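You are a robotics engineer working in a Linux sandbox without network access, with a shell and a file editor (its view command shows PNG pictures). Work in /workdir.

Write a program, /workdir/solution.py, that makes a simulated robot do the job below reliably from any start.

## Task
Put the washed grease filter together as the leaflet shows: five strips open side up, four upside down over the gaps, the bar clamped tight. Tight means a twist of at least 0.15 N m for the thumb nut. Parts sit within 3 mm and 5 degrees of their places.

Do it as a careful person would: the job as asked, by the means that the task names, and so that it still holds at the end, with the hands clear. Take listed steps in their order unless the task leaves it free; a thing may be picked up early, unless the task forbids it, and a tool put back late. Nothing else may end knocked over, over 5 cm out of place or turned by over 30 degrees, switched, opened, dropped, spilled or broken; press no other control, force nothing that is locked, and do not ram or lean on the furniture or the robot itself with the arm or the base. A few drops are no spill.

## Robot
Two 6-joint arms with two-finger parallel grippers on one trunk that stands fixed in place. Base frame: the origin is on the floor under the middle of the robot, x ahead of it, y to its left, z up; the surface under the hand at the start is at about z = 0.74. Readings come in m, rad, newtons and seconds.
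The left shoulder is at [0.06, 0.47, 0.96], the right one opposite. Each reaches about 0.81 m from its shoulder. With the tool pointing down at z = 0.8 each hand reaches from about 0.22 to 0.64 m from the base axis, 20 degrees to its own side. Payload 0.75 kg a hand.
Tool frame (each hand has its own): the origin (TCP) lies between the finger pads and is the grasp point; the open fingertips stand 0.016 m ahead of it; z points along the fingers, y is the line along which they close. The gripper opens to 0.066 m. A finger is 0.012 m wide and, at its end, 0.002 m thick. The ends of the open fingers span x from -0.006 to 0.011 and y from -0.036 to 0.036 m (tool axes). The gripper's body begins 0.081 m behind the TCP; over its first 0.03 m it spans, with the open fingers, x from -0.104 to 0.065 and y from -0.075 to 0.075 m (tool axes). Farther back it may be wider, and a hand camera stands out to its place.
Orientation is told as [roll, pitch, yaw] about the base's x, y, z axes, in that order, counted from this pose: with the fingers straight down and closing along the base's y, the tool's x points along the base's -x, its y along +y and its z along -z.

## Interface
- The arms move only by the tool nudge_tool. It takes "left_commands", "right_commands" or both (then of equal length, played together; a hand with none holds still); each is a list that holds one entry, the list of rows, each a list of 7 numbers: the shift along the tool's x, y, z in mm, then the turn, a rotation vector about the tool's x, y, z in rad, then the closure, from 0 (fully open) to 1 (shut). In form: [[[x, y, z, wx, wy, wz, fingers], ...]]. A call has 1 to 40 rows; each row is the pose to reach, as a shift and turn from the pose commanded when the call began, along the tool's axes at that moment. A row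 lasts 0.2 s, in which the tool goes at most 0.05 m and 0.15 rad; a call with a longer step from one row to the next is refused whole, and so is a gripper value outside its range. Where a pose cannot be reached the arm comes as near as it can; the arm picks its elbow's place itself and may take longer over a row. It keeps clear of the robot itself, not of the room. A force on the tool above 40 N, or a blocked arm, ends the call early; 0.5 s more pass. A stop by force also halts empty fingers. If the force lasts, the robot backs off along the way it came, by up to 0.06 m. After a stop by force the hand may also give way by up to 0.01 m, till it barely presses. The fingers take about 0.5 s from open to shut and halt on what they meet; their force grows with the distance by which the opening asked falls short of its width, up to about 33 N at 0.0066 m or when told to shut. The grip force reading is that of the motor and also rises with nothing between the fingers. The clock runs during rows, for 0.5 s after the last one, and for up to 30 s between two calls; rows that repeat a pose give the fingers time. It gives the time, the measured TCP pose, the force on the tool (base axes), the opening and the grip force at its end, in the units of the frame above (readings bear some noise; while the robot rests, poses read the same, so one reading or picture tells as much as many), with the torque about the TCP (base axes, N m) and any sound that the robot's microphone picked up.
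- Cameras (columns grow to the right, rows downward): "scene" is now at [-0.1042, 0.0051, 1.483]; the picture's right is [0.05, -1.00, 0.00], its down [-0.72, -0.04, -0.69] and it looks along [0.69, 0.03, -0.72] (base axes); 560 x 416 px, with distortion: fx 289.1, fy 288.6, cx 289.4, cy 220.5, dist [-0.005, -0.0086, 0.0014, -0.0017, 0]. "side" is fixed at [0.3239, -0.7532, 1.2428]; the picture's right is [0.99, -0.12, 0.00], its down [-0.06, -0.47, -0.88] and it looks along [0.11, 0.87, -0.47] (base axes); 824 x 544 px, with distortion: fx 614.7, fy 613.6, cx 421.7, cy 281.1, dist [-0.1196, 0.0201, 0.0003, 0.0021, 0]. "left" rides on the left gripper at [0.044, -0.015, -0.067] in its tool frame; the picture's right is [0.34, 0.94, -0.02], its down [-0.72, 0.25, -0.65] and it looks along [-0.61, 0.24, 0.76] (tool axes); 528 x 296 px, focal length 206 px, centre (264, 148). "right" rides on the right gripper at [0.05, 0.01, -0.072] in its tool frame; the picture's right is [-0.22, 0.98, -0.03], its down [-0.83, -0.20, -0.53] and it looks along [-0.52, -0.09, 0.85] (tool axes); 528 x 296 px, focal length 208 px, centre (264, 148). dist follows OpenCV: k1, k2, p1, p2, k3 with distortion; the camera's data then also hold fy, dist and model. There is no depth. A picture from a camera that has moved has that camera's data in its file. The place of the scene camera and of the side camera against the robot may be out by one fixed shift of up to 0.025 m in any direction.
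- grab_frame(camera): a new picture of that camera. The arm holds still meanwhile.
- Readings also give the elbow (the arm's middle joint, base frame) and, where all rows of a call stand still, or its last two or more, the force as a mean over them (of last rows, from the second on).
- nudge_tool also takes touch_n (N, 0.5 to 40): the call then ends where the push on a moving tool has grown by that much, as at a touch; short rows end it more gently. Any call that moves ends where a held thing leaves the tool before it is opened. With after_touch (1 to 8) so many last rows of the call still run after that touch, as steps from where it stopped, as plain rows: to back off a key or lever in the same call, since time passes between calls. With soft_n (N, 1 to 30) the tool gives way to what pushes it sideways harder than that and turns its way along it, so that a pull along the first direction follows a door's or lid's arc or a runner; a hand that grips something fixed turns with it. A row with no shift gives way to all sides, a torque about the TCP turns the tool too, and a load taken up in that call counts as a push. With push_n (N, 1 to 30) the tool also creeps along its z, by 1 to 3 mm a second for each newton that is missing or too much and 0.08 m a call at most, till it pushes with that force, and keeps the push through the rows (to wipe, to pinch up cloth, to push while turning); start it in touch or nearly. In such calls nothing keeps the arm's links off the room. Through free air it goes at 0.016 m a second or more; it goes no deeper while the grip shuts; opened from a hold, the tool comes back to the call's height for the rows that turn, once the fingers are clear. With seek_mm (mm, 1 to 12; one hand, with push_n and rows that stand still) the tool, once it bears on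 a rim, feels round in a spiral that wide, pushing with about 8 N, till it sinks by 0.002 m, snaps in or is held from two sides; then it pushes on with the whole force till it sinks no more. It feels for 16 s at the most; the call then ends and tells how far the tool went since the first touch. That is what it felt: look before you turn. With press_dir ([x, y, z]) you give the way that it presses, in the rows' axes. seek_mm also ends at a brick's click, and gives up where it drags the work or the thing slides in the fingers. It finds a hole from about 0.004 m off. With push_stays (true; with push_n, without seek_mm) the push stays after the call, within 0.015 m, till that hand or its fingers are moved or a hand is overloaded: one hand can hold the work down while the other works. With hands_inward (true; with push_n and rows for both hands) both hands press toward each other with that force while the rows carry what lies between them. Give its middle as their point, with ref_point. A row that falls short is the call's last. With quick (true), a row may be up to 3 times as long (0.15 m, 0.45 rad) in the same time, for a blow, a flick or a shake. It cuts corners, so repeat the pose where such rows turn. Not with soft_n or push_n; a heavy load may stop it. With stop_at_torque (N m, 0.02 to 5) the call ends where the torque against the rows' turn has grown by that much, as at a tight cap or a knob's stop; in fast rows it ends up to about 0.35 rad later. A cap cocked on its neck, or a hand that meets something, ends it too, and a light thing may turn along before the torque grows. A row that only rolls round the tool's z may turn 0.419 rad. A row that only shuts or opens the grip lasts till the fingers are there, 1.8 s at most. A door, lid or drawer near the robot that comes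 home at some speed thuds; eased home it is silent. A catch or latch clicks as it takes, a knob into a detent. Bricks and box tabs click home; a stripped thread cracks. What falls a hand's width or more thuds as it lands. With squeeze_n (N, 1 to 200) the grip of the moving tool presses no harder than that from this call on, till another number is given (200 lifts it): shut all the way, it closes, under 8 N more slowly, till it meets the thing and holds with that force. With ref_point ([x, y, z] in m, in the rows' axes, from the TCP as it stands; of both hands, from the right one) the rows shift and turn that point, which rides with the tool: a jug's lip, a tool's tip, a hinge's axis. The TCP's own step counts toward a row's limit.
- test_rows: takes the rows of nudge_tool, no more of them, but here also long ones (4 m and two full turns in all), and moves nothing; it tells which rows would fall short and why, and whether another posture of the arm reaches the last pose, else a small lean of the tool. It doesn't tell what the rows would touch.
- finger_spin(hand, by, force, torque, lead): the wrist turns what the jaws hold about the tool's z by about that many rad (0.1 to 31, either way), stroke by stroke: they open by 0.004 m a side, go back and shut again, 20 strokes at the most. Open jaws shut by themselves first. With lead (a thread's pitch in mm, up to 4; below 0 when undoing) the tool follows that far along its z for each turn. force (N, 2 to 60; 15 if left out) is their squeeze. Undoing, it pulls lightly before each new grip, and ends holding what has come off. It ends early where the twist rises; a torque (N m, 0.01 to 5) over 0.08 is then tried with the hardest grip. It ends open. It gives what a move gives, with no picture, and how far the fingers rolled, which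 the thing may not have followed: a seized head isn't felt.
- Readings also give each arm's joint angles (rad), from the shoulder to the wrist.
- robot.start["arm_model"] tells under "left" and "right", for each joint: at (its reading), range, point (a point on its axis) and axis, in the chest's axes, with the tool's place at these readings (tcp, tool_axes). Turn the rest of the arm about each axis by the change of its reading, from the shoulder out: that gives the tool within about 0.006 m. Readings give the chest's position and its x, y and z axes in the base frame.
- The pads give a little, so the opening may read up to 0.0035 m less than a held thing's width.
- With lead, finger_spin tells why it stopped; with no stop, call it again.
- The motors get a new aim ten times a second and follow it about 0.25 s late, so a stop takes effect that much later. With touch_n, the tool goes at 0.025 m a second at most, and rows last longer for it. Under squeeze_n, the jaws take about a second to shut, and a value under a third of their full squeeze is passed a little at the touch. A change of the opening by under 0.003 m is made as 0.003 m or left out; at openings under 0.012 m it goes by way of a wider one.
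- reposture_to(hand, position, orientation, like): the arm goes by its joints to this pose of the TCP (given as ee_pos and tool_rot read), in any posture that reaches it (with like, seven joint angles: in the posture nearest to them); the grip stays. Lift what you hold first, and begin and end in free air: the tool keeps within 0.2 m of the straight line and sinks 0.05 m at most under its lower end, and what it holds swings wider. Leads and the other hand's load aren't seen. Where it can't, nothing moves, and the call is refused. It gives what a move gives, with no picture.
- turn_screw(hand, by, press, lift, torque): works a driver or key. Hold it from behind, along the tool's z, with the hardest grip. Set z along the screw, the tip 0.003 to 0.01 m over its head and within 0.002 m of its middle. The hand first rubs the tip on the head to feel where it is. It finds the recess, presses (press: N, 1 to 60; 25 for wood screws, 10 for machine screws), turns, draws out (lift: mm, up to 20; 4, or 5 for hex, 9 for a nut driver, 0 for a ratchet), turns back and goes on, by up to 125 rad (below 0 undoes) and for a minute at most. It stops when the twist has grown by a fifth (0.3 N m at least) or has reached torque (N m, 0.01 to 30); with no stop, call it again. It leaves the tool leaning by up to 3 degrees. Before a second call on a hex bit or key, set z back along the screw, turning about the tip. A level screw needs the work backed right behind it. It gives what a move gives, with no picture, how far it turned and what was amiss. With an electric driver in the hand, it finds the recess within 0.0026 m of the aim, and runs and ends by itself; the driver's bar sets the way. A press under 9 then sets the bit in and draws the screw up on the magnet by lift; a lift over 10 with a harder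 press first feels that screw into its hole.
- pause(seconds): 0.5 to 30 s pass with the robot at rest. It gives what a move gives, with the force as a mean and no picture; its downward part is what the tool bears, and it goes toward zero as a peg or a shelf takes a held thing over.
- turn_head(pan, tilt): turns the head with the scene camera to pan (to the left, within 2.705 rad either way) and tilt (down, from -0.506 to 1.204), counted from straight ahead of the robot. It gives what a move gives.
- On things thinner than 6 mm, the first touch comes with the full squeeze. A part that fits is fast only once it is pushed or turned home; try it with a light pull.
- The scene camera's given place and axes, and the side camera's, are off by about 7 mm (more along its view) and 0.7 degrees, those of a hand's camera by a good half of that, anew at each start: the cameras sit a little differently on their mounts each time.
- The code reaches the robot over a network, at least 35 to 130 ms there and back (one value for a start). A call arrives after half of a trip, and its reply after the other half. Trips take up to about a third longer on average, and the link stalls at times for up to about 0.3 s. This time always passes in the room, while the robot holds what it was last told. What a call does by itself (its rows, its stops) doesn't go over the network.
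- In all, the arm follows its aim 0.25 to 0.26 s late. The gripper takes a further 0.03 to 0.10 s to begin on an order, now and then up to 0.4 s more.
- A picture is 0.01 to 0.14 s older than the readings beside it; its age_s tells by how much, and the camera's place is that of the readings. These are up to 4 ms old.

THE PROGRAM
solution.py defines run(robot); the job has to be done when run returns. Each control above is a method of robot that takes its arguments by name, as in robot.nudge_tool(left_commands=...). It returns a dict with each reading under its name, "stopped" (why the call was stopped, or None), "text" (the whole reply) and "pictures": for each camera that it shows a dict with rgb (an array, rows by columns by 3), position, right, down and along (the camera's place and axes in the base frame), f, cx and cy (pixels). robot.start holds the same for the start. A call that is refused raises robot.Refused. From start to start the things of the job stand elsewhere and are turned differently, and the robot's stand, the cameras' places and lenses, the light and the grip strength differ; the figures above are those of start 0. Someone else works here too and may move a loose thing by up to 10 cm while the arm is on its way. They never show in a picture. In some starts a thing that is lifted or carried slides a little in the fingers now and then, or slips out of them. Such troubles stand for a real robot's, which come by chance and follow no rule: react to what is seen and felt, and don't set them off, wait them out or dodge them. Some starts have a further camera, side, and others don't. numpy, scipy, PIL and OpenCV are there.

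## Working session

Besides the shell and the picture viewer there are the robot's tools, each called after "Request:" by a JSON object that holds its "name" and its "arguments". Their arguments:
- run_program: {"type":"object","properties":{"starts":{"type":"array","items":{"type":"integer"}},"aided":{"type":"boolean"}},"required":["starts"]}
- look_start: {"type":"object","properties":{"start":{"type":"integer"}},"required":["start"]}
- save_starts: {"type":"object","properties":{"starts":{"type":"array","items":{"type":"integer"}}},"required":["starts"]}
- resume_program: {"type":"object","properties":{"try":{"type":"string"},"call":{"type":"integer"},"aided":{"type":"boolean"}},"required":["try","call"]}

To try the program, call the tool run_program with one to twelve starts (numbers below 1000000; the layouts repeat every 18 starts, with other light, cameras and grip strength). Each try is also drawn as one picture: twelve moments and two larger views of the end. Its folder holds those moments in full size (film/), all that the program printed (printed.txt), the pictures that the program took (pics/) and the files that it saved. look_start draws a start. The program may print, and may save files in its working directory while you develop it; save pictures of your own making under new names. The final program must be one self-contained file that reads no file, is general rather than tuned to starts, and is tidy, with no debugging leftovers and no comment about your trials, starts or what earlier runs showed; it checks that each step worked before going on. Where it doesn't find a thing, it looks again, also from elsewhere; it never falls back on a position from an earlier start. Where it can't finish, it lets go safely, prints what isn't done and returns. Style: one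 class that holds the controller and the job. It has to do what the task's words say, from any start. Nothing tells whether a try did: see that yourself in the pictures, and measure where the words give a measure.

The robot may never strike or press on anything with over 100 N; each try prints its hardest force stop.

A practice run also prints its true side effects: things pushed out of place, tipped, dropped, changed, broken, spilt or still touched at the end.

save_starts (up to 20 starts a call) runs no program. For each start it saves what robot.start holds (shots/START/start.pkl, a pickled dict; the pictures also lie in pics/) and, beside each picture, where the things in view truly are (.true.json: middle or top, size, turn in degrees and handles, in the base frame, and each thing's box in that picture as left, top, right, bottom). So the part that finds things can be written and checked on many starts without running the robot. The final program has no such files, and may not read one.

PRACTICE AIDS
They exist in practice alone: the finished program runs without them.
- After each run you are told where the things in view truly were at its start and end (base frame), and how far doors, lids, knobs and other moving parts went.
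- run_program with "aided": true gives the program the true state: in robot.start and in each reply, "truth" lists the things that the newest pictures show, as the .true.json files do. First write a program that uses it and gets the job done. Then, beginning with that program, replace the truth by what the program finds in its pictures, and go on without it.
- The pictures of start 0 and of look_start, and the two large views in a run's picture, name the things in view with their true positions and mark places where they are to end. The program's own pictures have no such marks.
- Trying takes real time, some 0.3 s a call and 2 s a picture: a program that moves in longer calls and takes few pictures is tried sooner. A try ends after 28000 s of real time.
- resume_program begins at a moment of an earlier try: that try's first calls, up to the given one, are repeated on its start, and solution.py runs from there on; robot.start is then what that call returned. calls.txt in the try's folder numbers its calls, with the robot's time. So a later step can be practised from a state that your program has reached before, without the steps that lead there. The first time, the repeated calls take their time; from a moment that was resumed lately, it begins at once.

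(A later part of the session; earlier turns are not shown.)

```bash
cd /workdir && cat src/d_motion.py src/e_find.py
```

```text
    # ------------------------------------------------------------ moving

    def send(self, hand, aims, may_stop=False, **options):
        """Commands these poses, one a row, and tells whether the arm went through them all."""
        arm = self.arms[hand]
        for first in range(0, len(aims), 20):
            rows = [[*(to_vector(inverse(arm.command) @ aim) * np.repeat([1000, 1], 3)).tolist(),
                     arm.closure] for aim in aims[first:first + 20]]
            self.reading = self.robot.nudge_tool(**{f"{hand}_commands": [rows]}, **options)
            arm.command = aims[first + len(rows) - 1]
            trouble = self.reading["stopped"] or next(
                (why for name, why in self.reading.items() if "out of reach" in name), None)
            if 'sound' in self.reading['text'] or 'heard' in self.reading['text']: DEBUG('   SOUND', [l for l in self.reading['text'].split('\n') if 'sound' in l or 'heard' in l])  #D
            if trouble:
                arm.command = self.read_pose(hand)
                if may_stop:
                    return False
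                raise Setback(f"the {hand} arm stopped short: {trouble}")
        return True

    def withdraw(self, hand):
        """Goes straight up, and learns the commanded pose anew after a call that ended early."""
        arm = self.arms[hand]
        pose = shift(z=np.clip(1.0 - arm.command[2, 3], 0, 0.05)) @ arm.command
        self.send(hand, line(arm.command, pose), may_stop=True)
        self.reposture(hand, self.within_reach(hand, self.read_pose(hand), REACH))

    def within_reach(self, hand, pose, reach):
        way = self.arms[hand].chain.points[1] - wrist_of(pose)
        return shift(*unit(way) * max(norm(way) - reach, 0)) @ pose

    def reposture(self, hand, pose):
        """Goes by the joints, after which the commanded pose is known for certain."""
        orientation = Rotation.from_matrix((pose @ DOWN)[:3, :3]).as_euler("xyz")
        self.reading = self.robot.reposture_to(hand=hand, position=pose[:3, 3].tolist(),
                                               orientation=orientation.tolist(),
                                               like=list(self.reading[f"{hand}_joint angles"]))
        self.arms[hand].command, self.arms[hand].bias = pose, np.zeros(6)

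    def set_gap(self, hand, gap):
        arm = self.arms[hand]
        arm.closure = float(max(1 - gap / OPEN, 0))
        self.send(hand, [arm.command] * 2)

    def aims(self, hand, way, leads):
        """The poses to command for these true joint angles, each reached from a given side."""
        arm = self.arms[hand]
        aims = [arm.command]
        for angles, arm.lead in zip(way, leads):
            sag, trail = give(arm.chain, angles)
            start = aims[-1]
            angles = angles - arm.offsets - arm.bias - sag + arm.lead * trail
            aim = forward(arm.chain, np.clip(angles, *(arm.chain.limits + (0.01, -0.01)).T))
            move = to_vector(inverse(start) @ aim)
            count = int(max(norm(move[:3]) / 0.035, norm(move[3:]) / 0.14)) + 1
            aims += [between(start, aim, (k + 1) / count) for k in range(count)]
        return aims[1:]

    def follow(self, hand, poses, **options):
        """Leads the tool through true poses, making up for the joints' sag and friction."""
        arm = self.arms[hand]
        way, leads = [self.angles(hand) + arm.offsets], [arm.lead]
        for pose in poses:
            angles = backward(arm.chain, self.within_reach(hand, pose, FULL_REACH), way[-1])
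            leads.append(np.clip(leads[-1] + (angles - way[-1]) / 0.003, -1, 1))
            way.append(angles)
        return self.send(hand, self.aims(hand, way[1:], leads[1:]), **options)

    def settle(self, hand, pose, points=(TIP,), within=0.0012, tries=5):
        """Brings points of the tool over their places. Every joint comes in from the side that a
        way down goes on from, so that friction acts alike each time."""
        arm, pose = self.arms[hand], self.within_reach(hand, pose, FULL_REACH)
        angles = backward(arm.chain, pose, self.angles(hand))
        lead = np.where(backward(arm.chain, shift(z=-0.01) @ pose, angles) - angles > -0.001, 1, -1)
        back = angles - lead * (0.003, 0.006, 0.005, 0.005, 0.005, 0.005)
        for attempt in range(tries):
            self.send(hand, self.aims(hand, [back, back, angles], [-lead, -lead, lead]))
            miss = apply(self.tool(hand), points) - apply(pose, points)
            if norm(miss * (1, 1, 0.4)).max() < within * (1 + attempt / tries):
                break
            excess = self.angles(hand) + arm.offsets - angles
            arm.bias = np.clip(arm.bias + excess / min(attempt + 1.4, 3), -0.02, 0.02)
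        DEBUG('   settle', attempt + 1, (miss * 1000).ravel().round(1))  #D

    def posture(self, hand, pose, reach=REACH):
        arm = self.arms[hand]
        angles = posture(arm.chain, pose, reach, JOINT_MARGINS)
        if angles is None or not in_range(arm.chain, angles - arm.offsets, JOINT_MARGINS):
            return None
        as_read = forward(arm.chain, angles - arm.offsets)
        return angles if body_clearance(placed([pose, as_read], hand_points(OPEN))).min() > 0 else None

    def load_points(self, hand):
        """Points on a hand and on what it holds, in the tool's axes."""
        arm, points = self.arms[hand], hand_points(self.gap(hand))
        if arm.part is None:
            return points
        return np.r_[points, apply(arm.hold, corners(arm.part.shape.bounds))]

    def travel(self, hand, goal):
        """Goes up, across and down to a pose, and keeps what the hand holds level on the way."""
        arm, start, points = self.arms[hand], self.tool(hand), self.load_points(hand)
        angles = posture(arm.chain, goal, FULL_REACH + 0.004, -0.01)
        if angles is None:
            raise Setback(f"the {hand} arm can't reach where it should go")
        change = angles - self.angles(hand)
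        whole = goal @ inverse(start)
        swing = np.arctan2(whole[1, 0] - whole[0, 1], whole[0, 0] + whole[1, 1])
        swing += 2 * np.pi * np.rint((HANDS[hand] * (change[5] - change[0]) - swing) / (2 * np.pi))
        lean = to_vector(turn(z=-swing) @ whole)[3:]
        floor = max(apply(part.pose, corners(part.shape.bounds))[:, 2].max()
                    for part in self.things(arm.part)) + (0.012 if self.seats else 0.05)
        count = int(max(norm((goal - start)[:3, 3]) / 0.028, np.hypot(swing, norm(lean)) / 0.12)) + 2
        way = []
        for share in np.linspace(0, 1, count):
            pose = turn(z=share * swing) @ turn(*share * lean) @ start
            pose[:3, 3] = start[:3, 3] + share * (goal - start)[:3, 3]
            pose[2, 3] += max(floor - apply(pose, points)[:, 2].min(), 0)
            pose[2, 3] += max(-self.leaflet_clearance(apply(pose, points)), 0)
            pose[0, 3] += max(0.01 - body_clearance(apply(pose, points)), 0)
            way.append(pose)
        if norm((goal - start)[:2, 3]) < 0.015 and abs(swing) < 0.2:
            way = [start]
        self.follow(hand, line(start, way[0]) + way + line(way[-1], goal))

    def vantage(self, hand, target, offset, yaw):
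        """A tool pose from which the camera sees target, from about that offset."""
        arm = self.arms[hand]
        upright = turn(z=yaw) @ DOWN
        sight = (upright @ arm.mount)[:3, :3] @ unit(np.array([0, -0.35, 0.94]))
        eye = np.array(target) + offset
        for _ in range(14):
            axis = np.cross(sight, unit(target - eye))
            pose = turn(*unit(axis) * np.arcsin(norm(axis))) @ upright
            pose[:3, 3] = eye - (pose @ arm.mount)[:3, 3]
            way = (wrist_of(pose) - arm.chain.points[1]) * (1, 1, 0)
            if norm(way) > 0.15 and way[0] > 0.09 and self.posture(hand, pose) is not None:
                return pose
            eye += 0.02 * unit(np.array([0.35, 0.3 * HANDS[hand], eye[2]]) - eye)
        return None

    def tour(self, hand, stations):
        """Takes a picture from each (target, offset, yaw) that the arm can get to."""
        poses = [pose for pose in (self.vantage(hand, *station) for station in stations)
                 if pose is not None]
        views = []
        while poses:
            here = inverse(self.tool(hand))
            poses.sort(key=lambda pose: -norm(to_vector(here @ pose) * (4, 4, 4, 1, 1, 1)))
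            self.travel(hand, poses.pop())
            views.append(self.look(hand))
        return views

    def park(self, hand):
        pose = parking_pose(hand)
        if norm((self.tool(hand) - pose)[:3, 3]) > 0.05:
            self.travel(hand, pose)

    def watch(self, hand, target, *clear_of):
        """Puts a hand where its camera sees target, well away from where the other is and will be."""
        side, other = HANDS[hand], OTHER[hand]
        away = max([0.29] + [0.28 + side * (pose[1, 3] - target[1]) for pose in clear_of])
        pose = self.vantage(hand, target, (-0.06, side * away, 0.26), -side * 1.3)
        if pose is None:
            self.park(hand)
        elif norm((self.tool(hand) - pose)[:3, 3]) > 0.03:
            if side * (pose - self.tool(other))[1, 3] < 0.18:
                self.park(other)
            self.travel(hand, pose)

    # ------------------------------------------------------------ finding things

    def things(self, *but):
        return [thing for thing in (self.frame, *self.parts) if all(thing is not b for b in but)]

    def loose(self, name=None):
        return [part for part in self.things(self.frame, *(seat.part for seat in self.seats))
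                if name in (None, part.kind.name)]

    def neighbours(self, part, *but):
        """The things that stay behind when this one is moved."""
        return self.loose() if part is self.frame else self.things(part, *but)

    def height_over_ground(self, points):
        return np.minimum(distances(points, self.board.pose, self.board.shape.solids),
                          points[..., 2] - self.level + BOARD.z)

    def seat_pose(self, seat):
        return self.frame.pose @ seat.pose

    def leaflet_clearance(self, points):
        """The least height of points over the leaflet, which leans back from behind the board."""
        if self.board is None:
            return 1.0
        along, across, height = np.moveaxis(apply(inverse(self.board.pose), points), -1, 0)
        behind = across * np.sign(self.board.pose[0, 1]) - self.board.shape.bounds[1, 1]
        return np.min(height + 0.03 - 1.2 * behind, axis=-1, initial=1.0,
                      where=(behind > 0) & (np.abs(along) < 0.27))

    def find_frame(self):
        """Finds the frame roughly, with the head's camera or else with a hand's."""
        sizes, level = (0.86, 0.92, 0.98, 1.04), 0.75
        for pan, tilt, hand in ((0.1, 0.9, None), (-0.1, 1.0, None), (0, 0.9, "left"), (0, 0.9, "right")):
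            self.reading = self.robot.turn_head(pan=pan, tilt=tilt)
            if hand:
                self.reposture(hand, self.vantage(hand, np.array([0.47, 0.05, level]), (-0.12, 0, 0.42), 0))
                view = self.look(hand)
                self.reposture(hand, parking_pose(hand))
            else:
                view = view_of(self.robot.grab_frame(camera="scene")["pictures"]["scene"])
            fit, size = self.spot_frame(view, level, sizes)
            if fit.score > 0.64:
                return shift(*fit.pose[:3, 3]) @ turn(z=heading(fit.pose) % np.pi), size
        raise Setback("the filter's frame is nowhere to be seen")

    def get_ready(self):
        """Calibrates both arms on the frame and learns the size of the parts."""
        for hand, side in HANDS.items():
            self.reposture(hand, shift(0.36, 0.25 * side, 1.03) @ DOWN)
            self.calibrate_fingers(hand)
            self.reposture(hand, parking_pose(hand))
        pose, self.size = self.find_frame()
        self.frame, views = Record(pose=pose, shape=frame_shape(self.size)), []
        for hand, side in HANDS.items():
            views += self.tour(hand, [(pose[:3, 3] + (0, side * aside, 0.02), (x, side * y, z), side * yaw)
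                                      for aside, x, y, z, yaw in CALIBRATION_VIEWS])
            self.park(hand)
        self.calibrate(views)
        self.level = self.frame.pose[2, 3]
        self.kinds, self.seats = kinds_of(self.size), seats_of(self.size)
        self.frame.kind = self.kinds["frame"]

    def fit_frame(self, views, doubt):
        """Follows the frame to where the views show it, and gives the proof."""
        frame = self.frame
        fit = search(views, frame.shape, frame.pose, spread(doubt, 0.0005, 0.002, 5 * doubt),
                     self.things(frame))
        was = frame.pose  #D
        self.move_frame_to(level_at(fit.pose, self.level))
        self.note = fit.count, (to_vector(inverse(was) @ fit.pose) * 1000).round(1)[[0, 1, 5]]  #D
        return support(views, frame.shape, fit.pose, self.things(frame))

    def track_frame(self, views, doubt=0.0025):
        proof = self.fit_frame(views, doubt)
        DEBUG('   frame %.2f' % proof, *self.note)  #D
        if proof < 0.45:
            raise Setback("the frame isn't where it was")

    def refind_frame(self, views):
        plan = plan_view(views, WORK_AREA, self.level + self.size * FRAME.top, 0.003)
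        fits = []
        for pose in [self.frame.pose] + rectangles(plan, *self.frame.shape.bounds[1, :2], 6):
            self.move_frame_to(level_at(pose, self.level))
            near = best_views(views, self.frame.shape, self.frame.pose, 4)
            fits.append((self.fit_frame(near, 0.004), self.frame.pose))
        self.move_frame_to(max(fits, key=lambda fit: fit[0])[1])
        DEBUG('   refind', np.round([f[0] for f in fits], 2))  #D
        self.track_frame(best_views(views, self.frame.shape, self.frame.pose, 4))

    def locate(self, views, part, slant=1.0, draws=1500):
        """Fits a loose part, as lying flat if that fits about as well, and gives the proof."""
        others = [thing for thing in self.things(part) if norm(middle(thing) - middle(part)) < 0.25]
        root = (spread(0.004, 0.005, 0.25, 0.001) if part.kind.name == "nut" else
                np.diag([0.012, 0.005, 0.005, 0.08 * slant, 0.005 * slant / part.shape.bounds[1, 0], 0.03]))
        part.pose = search(views, part.shape, part.pose, root, others, draws).pose
        part.proof = support(views, part.shape, part.pose, others)
        feet = outline(part)[:, 2]
        for height in (self.level, self.level - BOARD.z):
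            if part.proof > 0.45 and np.abs(feet + 0.001 - height).max() < 0.007:
                pose = search(views, part.shape, level_at(part.pose, height),
                              spread(0.002, 0.0001, 0.001, 0.01), others, 300).pose
                proof = support(views, part.shape, pose, others)
                if proof > part.proof - 0.1:
                    part.pose, part.proof = pose, max(proof, part.proof)
        return part.proof

    def move_frame_to(self, pose):
        for seat in self.seats:
            if seat.part:
                seat.part.pose = pose @ inverse(self.frame.pose) @ seat.part.pose
        self.frame.pose = pose

    def find_board(self, views):
        """Finds the board's long sides and then its ends. Its hue shows through the empty frame."""
        plan, fits = plan_view(views, WORK_AREA, self.level), []
        hue = plan.colour[..., 1:] / (plan.colour[..., :1] + 16)
        column, row = np.int32((self.frame.pose[:2, 3] - plan.corner) / plan.cell)
        unlike = norm(hue - np.median(hue[row - 20:row + 20, column - 20:column + 20], (0, 1)))
        unlike = unlike.clip(max=np.median(unlike))
        for angle in heading(self.frame.pose) + np.arange(-0.4, 0.4, 0.004):
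            warp, _ = turned(plan, angle)
            sides = best_pair(warp(line_evidence(plan, angle)), warp(unlike), 2 * BOARD.y / plan.cell)
            fits.append((*sides, angle))
        _, near, far, angle = max(fits)
        warp, place = turned(plan, angle)
        _, first, last = best_pair(warp(line_evidence(plan, angle + np.pi / 2))[near:far].T,
                                   warp(unlike)[near:far].T, 2 * BOARD.x / plan.cell)
        pose = shift(*place((first + last) / 2, (near + far) / 2), self.level) @ turn(z=angle)
        shape = board_shape((last - first) * plan.cell / 2, (far - near) * plan.cell / 2)
        self.board = Record(pose=pose, shape=shape)

    def candidates(self, views, names, lift):
        """Fits of these kinds of part wherever the views suggest one that far over the board."""
        found, proposals = [], {}
        for name in names:
            kind = self.kinds[name]
            x, y, top = kind.shape.bounds[1].round(4)
            if (x, y) not in proposals:
                plan = plan_view(views, WORK_AREA, self.level + lift + (0.1 if name == "bar" else 0.85) * top)
                proposals[x, y] = (dark_spots(plan, x, 25) if name == "nut"
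                                   else rectangles(plan, x, y, 15 if name == "bar" else 70))
            for pose in proposals[x, y]:
                outside = ground_gap(pose[None, :3, 3], self.board)
                height = self.level + lift - BOARD.z * np.clip(0.5 + outside / (2 * x), 0, 1)
                part = Record(kind=kind, shape=kind.shape, pose=shift(z=height) @ pose, relays=0)
                near = best_views(views, kind.shape, part.pose, 4)
                if outside < 0.15 and near:
                    self.locate(near, part, *((2.5, 1500) if lift else (1, 500)))
                    part.proof *= self.plausibility(views, part) * (0.95 if lift else 1)
                    found.append(part)
        return found

    def plausibility(self, views, part):
        """Less than one for a strip seen the wrong way up, or a part where one was sought in vain."""
        return right_way_up(views, part) * 0.88 ** sum(
            name == part.kind.name and norm(place - middle(part)) < 0.008 for name, place in self.phantoms)

    def rests(self, part):
        """Whether a part would lie on something with both its halves, and not be sunk in the ground."""
        points = footprint(part.shape, 0.005) * (0.6 if part.kind.name == "nut" else 1)
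        halves, points = np.outer((-1, 1), points[:, 0]) > -0.015, apply(part.pose, points)
        ground = self.height_over_ground(points)
        gaps = np.min([ground] + [distances(points, thing.pose, self.bulk(thing))
                                  for thing in self.things(part)], axis=0)
        return ground.min() > -0.005 and all(gaps[half].min() < 0.0065 for half in halves)

    def overlaps(self, part):
        """Whether a part would take up room that something else already has."""
        core = apply(part.pose, lattice(part.shape.solids[0] if part.kind.name == "bar" else
                                        part.shape.bounds + [[0.003], [-0.003]], 0.006))
        return any((distances(core, thing.pose, self.bulk(thing)) < 0).mean() > 0.1
                   for thing in self.things(part))

    def bulk(self, thing):
        return thing.shape.blocks if thing.kind.name in ("frame", "bar") else thing.shape.bounds[None]

    def missing(self, name):
        return (sum(seat.name == name for seat in self.seats)
                - sum(part.kind.name == name for part in self.parts))

    def take_stock(self):
        """Looks the whole work place over and lists the loose parts anew."""
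        views, before = [], self.loose()
        for hand, side in HANDS.items():
            self.park(OTHER[hand])
            views += self.tour(hand, [(np.array([x, side * y, self.level]), (ahead, 0, 0.3), side * yaw)
                                      for x, y, ahead, yaw in SURVEY_VIEWS])
        self.parts = [seat.part for seat in self.seats if seat.part]
        self.refind_frame(views)
        if self.board is None:
            self.find_board(views)
        self.review(best_views(views, self.frame.shape, self.frame.pose, 5))
        known = self.parts
        self.find_parts(views, known, before)
        doubtful = [part for part in self.loose()
                    if part.proof < 0.66 or np.ptp([*outline(part)[:, 2], self.level]) > 0.003]
        DEBUG('stock', *['%s %.2f %s' % (p.kind.name[0], p.proof, ERR(self, p)) for p in self.loose()], sep='\n   ')  #D
        for part in sorted(doubtful, key=lambda part: part.pose[1, 3]):
            hand = self.nearest_hand(part.pose)
            self.park(OTHER[hand])
            views += self.tour(hand, [(middle(part), aside * part.pose[:3, 1] + (0, 0, 0.18), 0.0)
                                      for aside in (-0.08, 0.08)])
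        if doubtful:
            self.find_parts(views, known, before, self.loose())
            DEBUG('restock', *['%s %.2f %s' % (p.kind.name[0], p.proof, ERR(self, p)) for p in self.loose()], sep='\n   ')  #D

    def find_parts(self, views, known, before, hints=()):
        """Looks for the missing parts where they were, on the board and, if some aren't clear,
        on other things."""
        self.parts, found = list(known), []
        for part in (*before, *hints):
            again = Record(**vars(part))
            self.locate(best_views(views, part.shape, part.pose, 4), again)
            again.proof *= self.plausibility(views, again) * (1.08 if len(found) < len(before) else 1)
            found.append(again)
        names = [name for name in self.kinds if self.missing(name) > 0]
        for lift in (0, 0.014, 0.028):
            self.parts = list(known)
            found += self.candidates(views, names, lift)
            waiting = [part for part in found if part.proof > 0.5]
            while waiting := [part for part in waiting
                              if self.missing(part.kind.name) > 0 and not self.overlaps(part)]:
                waiting.sort(key=lambda part: part.proof * (1 if self.rests(part) else 0.72))
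                self.parts.append(waiting.pop())
            names = [name for name in names if self.missing(name) > 0
                     or any(part.proof < 0.66 for part in self.loose(name))]
```

```bash
cd /workdir && cat src/f_plan.py src/g_handle.py
```

```text
    # ------------------------------------------------------------ planning

    def reaches(self, kind, poses):
        """Which grasps of a part are within the arms' length, by hand, pose and grasp."""
        wrists = placed(poses, kind.wrists)
        return np.array([norm(wrists - arm.chain.points[1]) < REACH for arm in self.arms.values()])

    def crowding(self, kind, pose, things, grasps=slice(None)):
        """For each grasp a cost for how near these things are to the hand; infinite if too near."""
        points = apply(pose, kind.hands[grasps])
        room = self.height_over_ground(points) + 0.001
        for thing in things:
            if ground_gap(pose[None, :3, 3], thing) < 0.2:
                room = np.minimum(room, distances(points, thing.pose, thing.shape.blocks))
        tips, rest = room[..., :12].min(-1), room.min(-1)
        cost = 900 * (0.002 - tips).clip(min=0) + 1100 * (0.001 - rest).clip(min=0)
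        clear = (self.leaflet_clearance(points) > 0) & (body_clearance(points) > 0)
        return np.where((tips > -0.001) & (rest > -0.0025) & clear, cost, np.inf)

    def pick_costs(self, part, *ignored):
        """The cost of taking a part from where it lies, by hand and grasp."""
        kind = part.kind
        costs = kind.costs + self.crowding(kind, part.pose, self.neighbours(part, *ignored))
        for wrist in self.mishaps:
            costs += COST.mishap * np.exp(-(norm(apply(part.pose, kind.wrists) - wrist) / 0.02) ** 2)
        wrists = [wrist_of(part.pose @ grasp.approach) for grasp in kind.grasps]
        return np.array([np.where(norm(wrists - arm.chain.points[1]) < REACH, costs, np.inf)
                         for arm in self.arms.values()])

    def place_costs(self, kind, goals, seat=None):
        """Nought where a grasp will do at a goal, else infinite, by hand, goal, turn and grasp."""
        fine = self.reaches(kind, np.asarray(goals)[..., None, :, :] @ np.array(kind.turns))
        if seat and seat.name == "nut":
            fine &= np.array([grasp.lean == 0 for grasp in kind.grasps])
        if seat and seat.name == "lower strip" and abs(seat.pose[0, 3]) > 1.5 * PITCH * self.size:
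            inward = np.array([grasp.pose[1, 3] for grasp in kind.grasps]) * np.sign(seat.pose[0, 3])
            fine &= np.array([inward, -inward]) > 0.01
        return np.where(fine, np.float32(0), np.float32(np.inf))

    def plan_move(self, part, goal, seat=None):
        """The easiest way for one hand to bring a part to goal, or None."""
        costs = part.picks[:, None] + self.place_costs(part.kind, goal, seat)
        best, limit = None, np.inf
        for index in np.argsort(costs, axis=None, kind="stable"):
            side, turning, k = np.unravel_index(index, costs.shape)
            cost, hand, grasp = costs.flat[index], list(HANDS)[side], part.kind.grasps[k]
            if cost >= limit:
                break
            end = goal @ part.kind.turns[turning]
            ends = [self.posture(hand, pose) for pose in (part.pose @ grasp.approach, end @ grasp.pose)]
            if ends[0] is not None and ends[1] is not None:
                cost += 0.08 * abs(ends[0][5] - ends[1][5]) + 0.02 * abs(ends[1][5])
                if not seat:
                    cost += self.crowding(part.kind, end, self.neighbours(part), k)
                if cost < limit:
                    best = Record(part=part, hand=hand, grasp=grasp, goal=end, seat=seat, cost=cost)
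                    limit = cost
        return best

    def plan_first(self, part, goals, costs, seats=()):
        """A move to the cheapest of these goals that turns out to be possible, and from which the
        part can go on to one of the seats."""
        for index in np.argsort(costs)[:min(40, np.isfinite(costs).sum())]:
            move = self.plan_move(part, goals[index])
            if move and seats:
                there = Record(kind=part.kind, pose=move.goal)
                there.picks = self.pick_costs(there, part)
                if not any(self.plan_move(there, self.seat_pose(seat), seat) for seat in seats):
                    continue
            if move:
                move.cost = costs[index]
                return move
        return None

    def free_spots(self, kind, things):
        """Poses on the board in which a part would lie clear of these things, and a cost for each."""
        places = apply(self.board.pose, lattice(
            self.board.shape.bounds * (1, 1, 0) + [[0.03, 0.03, 0], [-0.03, -0.03, 0]], 0.02)[::2])
        turns = [turn(z=a) for a in np.arange(1 if kind.name == "nut" else 8) * np.pi / 8]
        spots = np.array([rigid(self.frame.pose[:3, :3], (*place[:2], self.level)) @ turning
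                          for place in places for turning in turns])
        points = placed(spots, footprint(kind.shape))
        overhang = distances(points, self.board.pose, self.board.shape.solids).max(-1)
        room = np.min([ground_gap(points, thing) for thing in things] + [np.ones(len(spots))], axis=0)
        fine = (room > 0.012) & (overhang < 0.2 * kind.shape.bounds[1, 0]) & (spots[:, 0, 3] > DECK.front + 0.1)
        return spots[fine], (30 * (0.035 - room).clip(min=0) + 30 * overhang)[fine]

    def plan_relay(self, part, seats):
        """A move that lays a part down where it is easy to take on to one of the seats."""
        kind = part.kind
        spots, costs = self.free_spots(kind, self.things(part))
        onward = np.min([self.place_costs(kind, self.seat_pose(seat), seat) for seat in seats], (0, 2))
        costs += np.where(self.reaches(kind, spots), (onward + kind.costs)[:, None], np.inf).min((0, 2))
        costs += 0.6 * (self.place_costs(kind, spots).min(2) + part.picks[:, None]).min((0, 2))
        costs += COST.relay * (1 + part.relays) + norm((spots - part.pose)[:, :3, 3])
        return self.plan_first(part, spots, costs, seats)

    def plan_clearing(self, part, avoid=()):
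        """A move that lays a part down nearby, away from some more places."""
        spots, costs = self.free_spots(part.kind, self.things(part) + list(avoid))
        costs += (self.place_costs(part.kind, spots).min(2) + part.picks[:, None]).min((0, 2))
        costs += np.where(self.reaches(part.kind, spots), part.kind.costs, np.inf).min((0, 2))
        return self.plan_first(part, spots, costs + 4 * norm((spots - part.pose)[:, :3, 3]))

    def work_left(self, frames):
        """For each of these poses of the frame, about what filling its open seats would cost."""
        total, moved = np.zeros(len(frames)), [Record(pose=pose, shape=self.frame.shape) for pose in frames]
        for stage, seats in enumerate(self.stages()):
            kind, parts = self.kinds[seats[0].name], self.loose(seats[0].name)
            if not parts:
                continue
            spots, _ = self.free_spots(kind, self.loose())
            shared = np.where(self.reaches(kind, spots), kind.costs, np.inf).min(2).max(0) < COST.easy
            points = placed(spots[shared], footprint(kind.shape, 0.05))
            relay = [COST.relay if (ground_gap(points, other) > 0.02).any() else np.inf for other in moved]
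            picks = [np.where([[ground_gap(outline(part), other) > 0.018] for other in moved],
                              self.pick_costs(part, self.frame)[:, None], part.picks[:, None])
                     for part in parts]
            pairs = np.zeros((len(frames), len(seats), len(parts)))
            for row, seat in enumerate(seats):
                place = self.place_costs(kind, frames @ seat.pose, seat).min(2)
                for column, pick in enumerate(picks):
                    pairs[:, row, column] = np.minimum((place + pick).min((0, 2)),
                                                       (place + kind.costs).min((0, 2)) + relay)
            if stage == 0:
                total += pairs.min((1, 2)).clip(max=40)
            for k, costs in enumerate(pairs.clip(max=COST.out_of_reach)):
                total[k] += (0.4 if stage else 1) * costs[linear_sum_assignment(costs)].sum()
        return total

    def plan_slide(self, needed):
        """A move that slides the frame to where the work is easier, or clears its way there."""
        frame, loose = self.frame, self.loose()
        steps = np.array(list(itertools.product(np.arange(-14, 15) * 0.02, np.arange(-4, 5) * 0.02)))
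        steps = steps[np.abs(steps[:, 1]) <= 0.02 + 0.5 * np.abs(steps[:, 0])]
        frames = np.array([frame.pose @ shift(*step) for step in steps])
        work = self.work_left(frames)
        staying = np.inf if needed else work[norm(steps).argmin()]
        overhang = distances(placed(frames, corners(frame.shape.bounds)[::2]), self.board.pose,
                             self.board.shape.solids).max(-1)
        costs = work + COST.slide + norm(steps * (6, 15))
        costs += (self.place_costs(frame.kind, frames).min(2) + frame.picks[:, None]).min((0, 2))
        costs[(overhang > max(0.01, overhang[norm(steps).argmin()])) | (norm(steps) < 0.03)] = np.inf
        sweeps = [[Record(pose=between(frame.pose, pose, share), shape=frame.shape)
                   for share in (0.3, 0.65, 1)] for pose in frames]
        prints = [outline(part) for part in loose]
        blockers = [[part for part, points in zip(loose, prints) if any(
            ground_gap(points, swept) < min(0.01, ground_gap(points, frame) - 0.003) for swept in sweep)]
            for sweep in sweeps]
        costs += [(COST.relay + 1) * len(parts) for parts in blockers]
        for k in np.argsort(costs)[:min(10, (costs < staying).sum())]:
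            move = (self.plan_clearing(blockers[k][0], sweeps[k]) if blockers[k]
                    else self.plan_move(frame, frames[k]))
            if move:
                return move
        return None

    def stages(self):
        """The open seats, kind by kind in the leaflet's order."""
        open_seats = [seat for seat in self.seats if seat.part is None]
        return [list(seats) for _, seats in itertools.groupby(open_seats, lambda seat: seat.name)]

    def plan_next(self):
        """The next move: a part into its seat if that is easy, else what makes it easier."""
        seats = self.stages()[0]
        strays = [part for part in self.loose() if ground_gap(outline(part), self.frame) < -0.005
                  or outline(part)[:, 2].max() > self.level + 0.012]
        parts = [max(strays, key=lambda part: middle(part)[2])] if strays else self.loose(seats[0].name)
        if not parts:
            raise Setback(f"no loose {seats[0].name} is to be seen")
        for part in parts:
            part.picks = self.pick_costs(part)
        if parts[0].kind.name != seats[0].name:
            return self.plan_clearing(parts[0])
        moves = [self.plan_move(part, self.seat_pose(seat), seat) for part in parts for seat in seats]
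        easy = [move for move in moves if move and move.cost < COST.easy]
        if easy:
            return min(easy, key=lambda move: move.cost + 6 * norm(middle(move.part) - middle(self.frame)))
        for thing in [self.frame] + self.loose():
            thing.picks = self.pick_costs(thing)
        moves = list(filter(None, moves + [self.plan_relay(part, seats) for part in parts]))
        slide = None if strays else self.plan_slide(needed=not moves)
        if slide or moves:
            return slide or min(moves, key=lambda move: move.cost)
        close = [thing for thing in self.loose()
                 if any(thing is not part and ground_gap(outline(part), thing) < 0.02 for part in parts)]
        return next(filter(None, map(self.plan_clearing, parts if strays else close)), None)

    # ------------------------------------------------------------ handling

    def inspect(self, hand, part, grasp):
        """Looks at a loose part from aside and from just above; tells if it has hardly moved."""
        was, tool = middle(part), part.pose @ grasp.approach
        aside = part.pose[:3, 1] * np.sign(part.pose[:3, 1] @ (self.arms[hand].chain.points[1] - was))
        views = self.tour(hand, [(was, 0.08 * aside + (0, 0, 0.19), heading(tool @ DOWN))])
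        self.travel(hand, shift(z=0.04) @ tool)
        views.append(self.look(hand))
        proof = self.locate(views, part) * right_way_up(views, part)
        DEBUG('   found', ERR(self, part), '%.2f %.2f' % (part.proof, proof), 'moved %.1f' % (norm(middle(part) - was) * 1000))  #D
        if proof < 0.52 or not self.rests(part):
            self.phantoms.append((part.kind.name, was))
            self.parts = self.things(self.frame, part)
            raise Setback(f"the {part.kind.name} isn't where it was")
        return norm(middle(part) - was) < 0.006

    def grip(self, hand, part, grasp):
        """Goes down round a part and grips it."""
        arm, goal = self.arms[hand], part.pose @ grasp.approach
        above = part.pose @ shift(z=grasp.depth + 0.008) @ grasp.approach
        arm.closure = 1 - grasp.opening / OPEN
        self.follow(hand, line(self.tool(hand), above))
        self.settle(hand, above)
        self.follow(hand, line(above, goal, 0.005))
        DEBUG('   down', ((self.tool(hand) - goal)[:3, 3] * 1000).round(1))  #D
        if (self.tool(hand) - goal)[2, 3] > 0.004:
            raise Setback(f"the fingers didn't get down round the {part.kind.name}")
        self.set_gap(hand, 0)
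        DEBUG('   gap %.1f of %.1f' % (self.gap(hand) * 1000, grasp.width * 1000), self.reading[hand + '_grasp_force'])  #D
        if not -0.005 < self.gap(hand) - grasp.width < 0.003:
            raise Setback(f"the fingers didn't close on the {part.kind.name}")
        arm.part, arm.grasp, arm.origin = part, grasp, self.tool(hand)
        arm.hold = inverse(arm.origin) @ goal @ inverse(grasp.pose)
        arm.hold[1, 3] = inverse(grasp.pose)[1, 3]

    def grip_on_frame(self, hand, part, grasp):
        """Grips the frame or what is fast on it, after a look from just above."""
        self.travel(hand, shift(z=0.04) @ part.pose @ grasp.pose)
        self.track_frame(self.look_with_both(), 0.004)
        self.grip(hand, part, grasp)

    def let_go(self, hand):
        arm = self.arms[hand]
        arm.part = None
        self.set_gap(hand, arm.grasp.opening - 0.001)
        self.follow(hand, line(self.tool(hand), shift(z=0.035) @ self.tool(hand), 0.005))
        arm.closure = 0.0

    def check_hold(self, hand, views):
        """Sees how the part lies in the hand, also if it has slid there."""
        arm, part = self.arms[hand], self.arms[hand].part
        slack = np.diag([0.002, 0.0005, 0.0015, 0.03, 0.05, 0.01])
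        root = adjoint(inverse(arm.hold) @ shift(*TIP)) @ slack
        pose = self.tool(hand) @ arm.hold
        guesses = [(pose, root * factors) for factors in (1, (3, 1, 3, 3, 3, 1), (8, 1, 2, 1, 1, 1))]
        proof, part.pose = best_fit(views, part.shape, guesses, self.things(part), 0.03)
        DEBUG('   hold %.2f' % proof, (to_vector(shift(*-TIP) @ inverse(self.tool(hand)) @ part.pose @ inverse(arm.hold) @ shift(*TIP)) * 1000).round(1), ERR(self, part))  #D
        if proof < 0.42:
            raise Setback(f"the {part.kind.name} isn't seen in the hand")
        arm.hold = inverse(self.tool(hand)) @ part.pose

    def size_up(self, hand, seat, within):
        """Comes down to just over a seat and sees how the frame and the held part truly lie."""
        arm, other = self.arms[hand], OTHER[hand]
        tool, side = self.frame.pose @ within @ arm.grasp.pose, HANDS[other]
        low = apply(tool @ arm.hold, corners(arm.part.shape.bounds))[:, 2].min()
        tool = shift(z=self.seat_pose(seat)[2, 3] + seat.depth + 0.01 - low) @ tool
        self.travel(hand, shift(z=0.05) @ tool)
        self.watch(other, self.seat_pose(seat)[:3, 3])
        overview = self.look(hand)
        blank_out(overview, [apply(overview.tool @ arm.hold, arm.part.shape.edges[:, 0])])
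        self.follow(hand, line(self.tool(hand), tool))
        views = self.look_with_both()
        if seat.name == "bar":
            stud = apply(self.frame.pose, self.size * np.array([side * FRAME.stud_x, 0, FRAME.stud_top]))
            views += self.tour(other, [(stud, (x, side * y, z), side * yaw) for x, y, z, yaw in STUD_VIEWS])
        self.check_hold(hand, views)
        self.track_frame(views + [overview])

    def insert(self, hand, seat, goal):
        """Lowers the held part into its seat; if it catches, looks again and wiggles it in."""
        arm, within = self.arms[hand], inverse(self.frame.pose) @ goal
        for wiggle in (0, 0.001, 0.0015, 0.002, 0.003):
            self.size_up(hand, seat, within)
            ways = [self.frame.pose @ within @ way_in(seat.depth, tilt, wiggle) @ inverse(arm.hold)
                    for tilt in ((-1, 1) if "strip" in seat.name else (0,))]
            way = min(ways, key=lambda way: max(stretch(arm.chain, way[0]), REACH - 0.02) + 0.02 * way[0, 2, 2])
            if any(self.posture(hand, pose, FULL_REACH) is None for pose in way[[0, -1]]):
                raise Setback(f"the {arm.part.kind.name} has turned too far in the fingers")
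            self.settle(hand, way[0], apply(arm.hold, 0.8 * arm.part.shape.bounds * (1, 0, 0)), 0.0008)
            for stage in (way[1:-1], line(way[-2], way[-1], 0.004)):
                self.follow(hand, stage)
                DEBUG('   in', ((self.tool(hand) - stage[-1])[:3, 3] * 1000).round(1), self.reading[hand + '_contact_force'])  #D
                if (self.tool(hand) - stage[-1])[2, 3] > 0.006:
                    break
            else:
                return
        raise Setback(f"the {arm.part.kind.name} won't go into its place")

    def lay_down(self, hand, tool):
        """Sets the held part down with the tool at this pose."""
        arm = self.arms[hand]
        self.travel(hand, shift(z=0.015) @ tool)
        self.follow(hand, line(self.tool(hand), shift(z=-0.002) @ tool, 0.004))
        arm.part.pose = tool @ arm.hold
        self.let_go(hand)

    def slide_frame(self, hand, goal):
        arm = self.arms[hand]
        self.follow(hand, line(self.tool(hand), goal @ inverse(arm.hold), 0.006))
        self.move_frame_to(level_at(self.tool(hand) @ arm.hold, self.level))
        self.let_go(hand)
        self.track_frame(self.look_over(hand, self.frame.pose[:3, 3]), 0.008)

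    def look_over(self, hand, place):
        """Pictures of a place on the frame, from two sides and from where the other hand is."""
        target, side = (place + self.frame.pose[:3, 3]) / 2, HANDS[hand]
        views = self.tour(hand, [(target, (-0.12, 0.0, 0.2), 0.0), (target, (-0.03, 0.13 * side, 0.21), 0.0)])
        return views + [self.look(OTHER[hand])]

    def review(self, views):
        """Checks the topmost layer of fitted parts; one that doesn't sit well counts as loose."""
        filled = [seat for seat in self.seats if seat.part and not seat.turned]
        if any(seat.turned for seat in self.seats):
            filled = [seat for seat in filled if seat.name == "nut"]
        for seat in [seat for seat in filled if seat.name == filled[-1].name]:
            part, place = seat.part, self.seat_pose(seat)
            guesses = [(place, np.diag([0.001, 0.002, 0.0005, 0.01, 0.005, 0.02])),
                       (shift(z=0.007) @ place, np.diag([0.003, 0.003, 0.005, 0.06, 0.08, 0.03]))]
            part.proof, part.pose = best_fit(views, part.shape, guesses, self.things(part), 0.07)
            offset = inverse(place) @ part.pose
            height = apply(offset, corners(part.shape.bounds)[::2])[:, 2].max()
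            if part.proof < 0.45:
                seat.part, self.parts = None, self.things(self.frame, part)
            elif height > 0.006 or abs(offset[1, 3]) > (0.002 if seat.name == "upper strip" else 0.004):
                seat.part = None
            DEBUG('   seated' if seat.part else '   UNSEATED', '%.2f' % part.proof, (to_vector(offset) * 1000).round(1), TRUE(self, seat))  #D

    def make(self, move):
        hand, part, seat, grasp = move.hand, move.part, move.seat, move.grasp
        DEBUG('MOVE', part.kind.name, hand, 'cost %.1f lean %.2f' % (move.cost, move.grasp.lean), (apply(move.grasp.pose, TIP) * 1000).round(), 'seat %.0f' % (seat.pose[0, 3] * 1000) if seat else move.goal[:2, 3], 'call', len(self.robot.log)); SAVE(self)  #D
        self.watch(OTHER[hand], move.goal[:3, 3], part.pose @ grasp.pose, move.goal @ grasp.pose)
        if part is not self.frame and not self.inspect(hand, part, grasp):
            return
        self.mishaps.append(wrist_of(part.pose @ grasp.pose))
        if part is self.frame:
            self.grip_on_frame(hand, part, grasp)
            self.slide_frame(hand, move.goal)
        elif seat is None:
            self.grip(hand, part, grasp)
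            self.travel(hand, shift(z=0.055) @ move.goal @ grasp.pose)
            self.check_hold(hand, self.look_with_both())
            tool = move.goal @ inverse(self.arms[hand].hold)
            self.lay_down(hand, move.goal @ grasp.pose if self.posture(hand, tool, FULL_REACH) is None else tool)
            part.pose, part.relays = move.goal, part.relays + 1
        else:
            self.grip(hand, part, grasp)
            self.insert(hand, seat, move.goal)
            seat.part, part.pose = part, self.seat_pose(seat)
            self.let_go(hand)
            views = self.look_over(hand, move.goal[:3, 3])
            self.track_frame(views)
            self.review(views)
        self.mishaps.pop()
```

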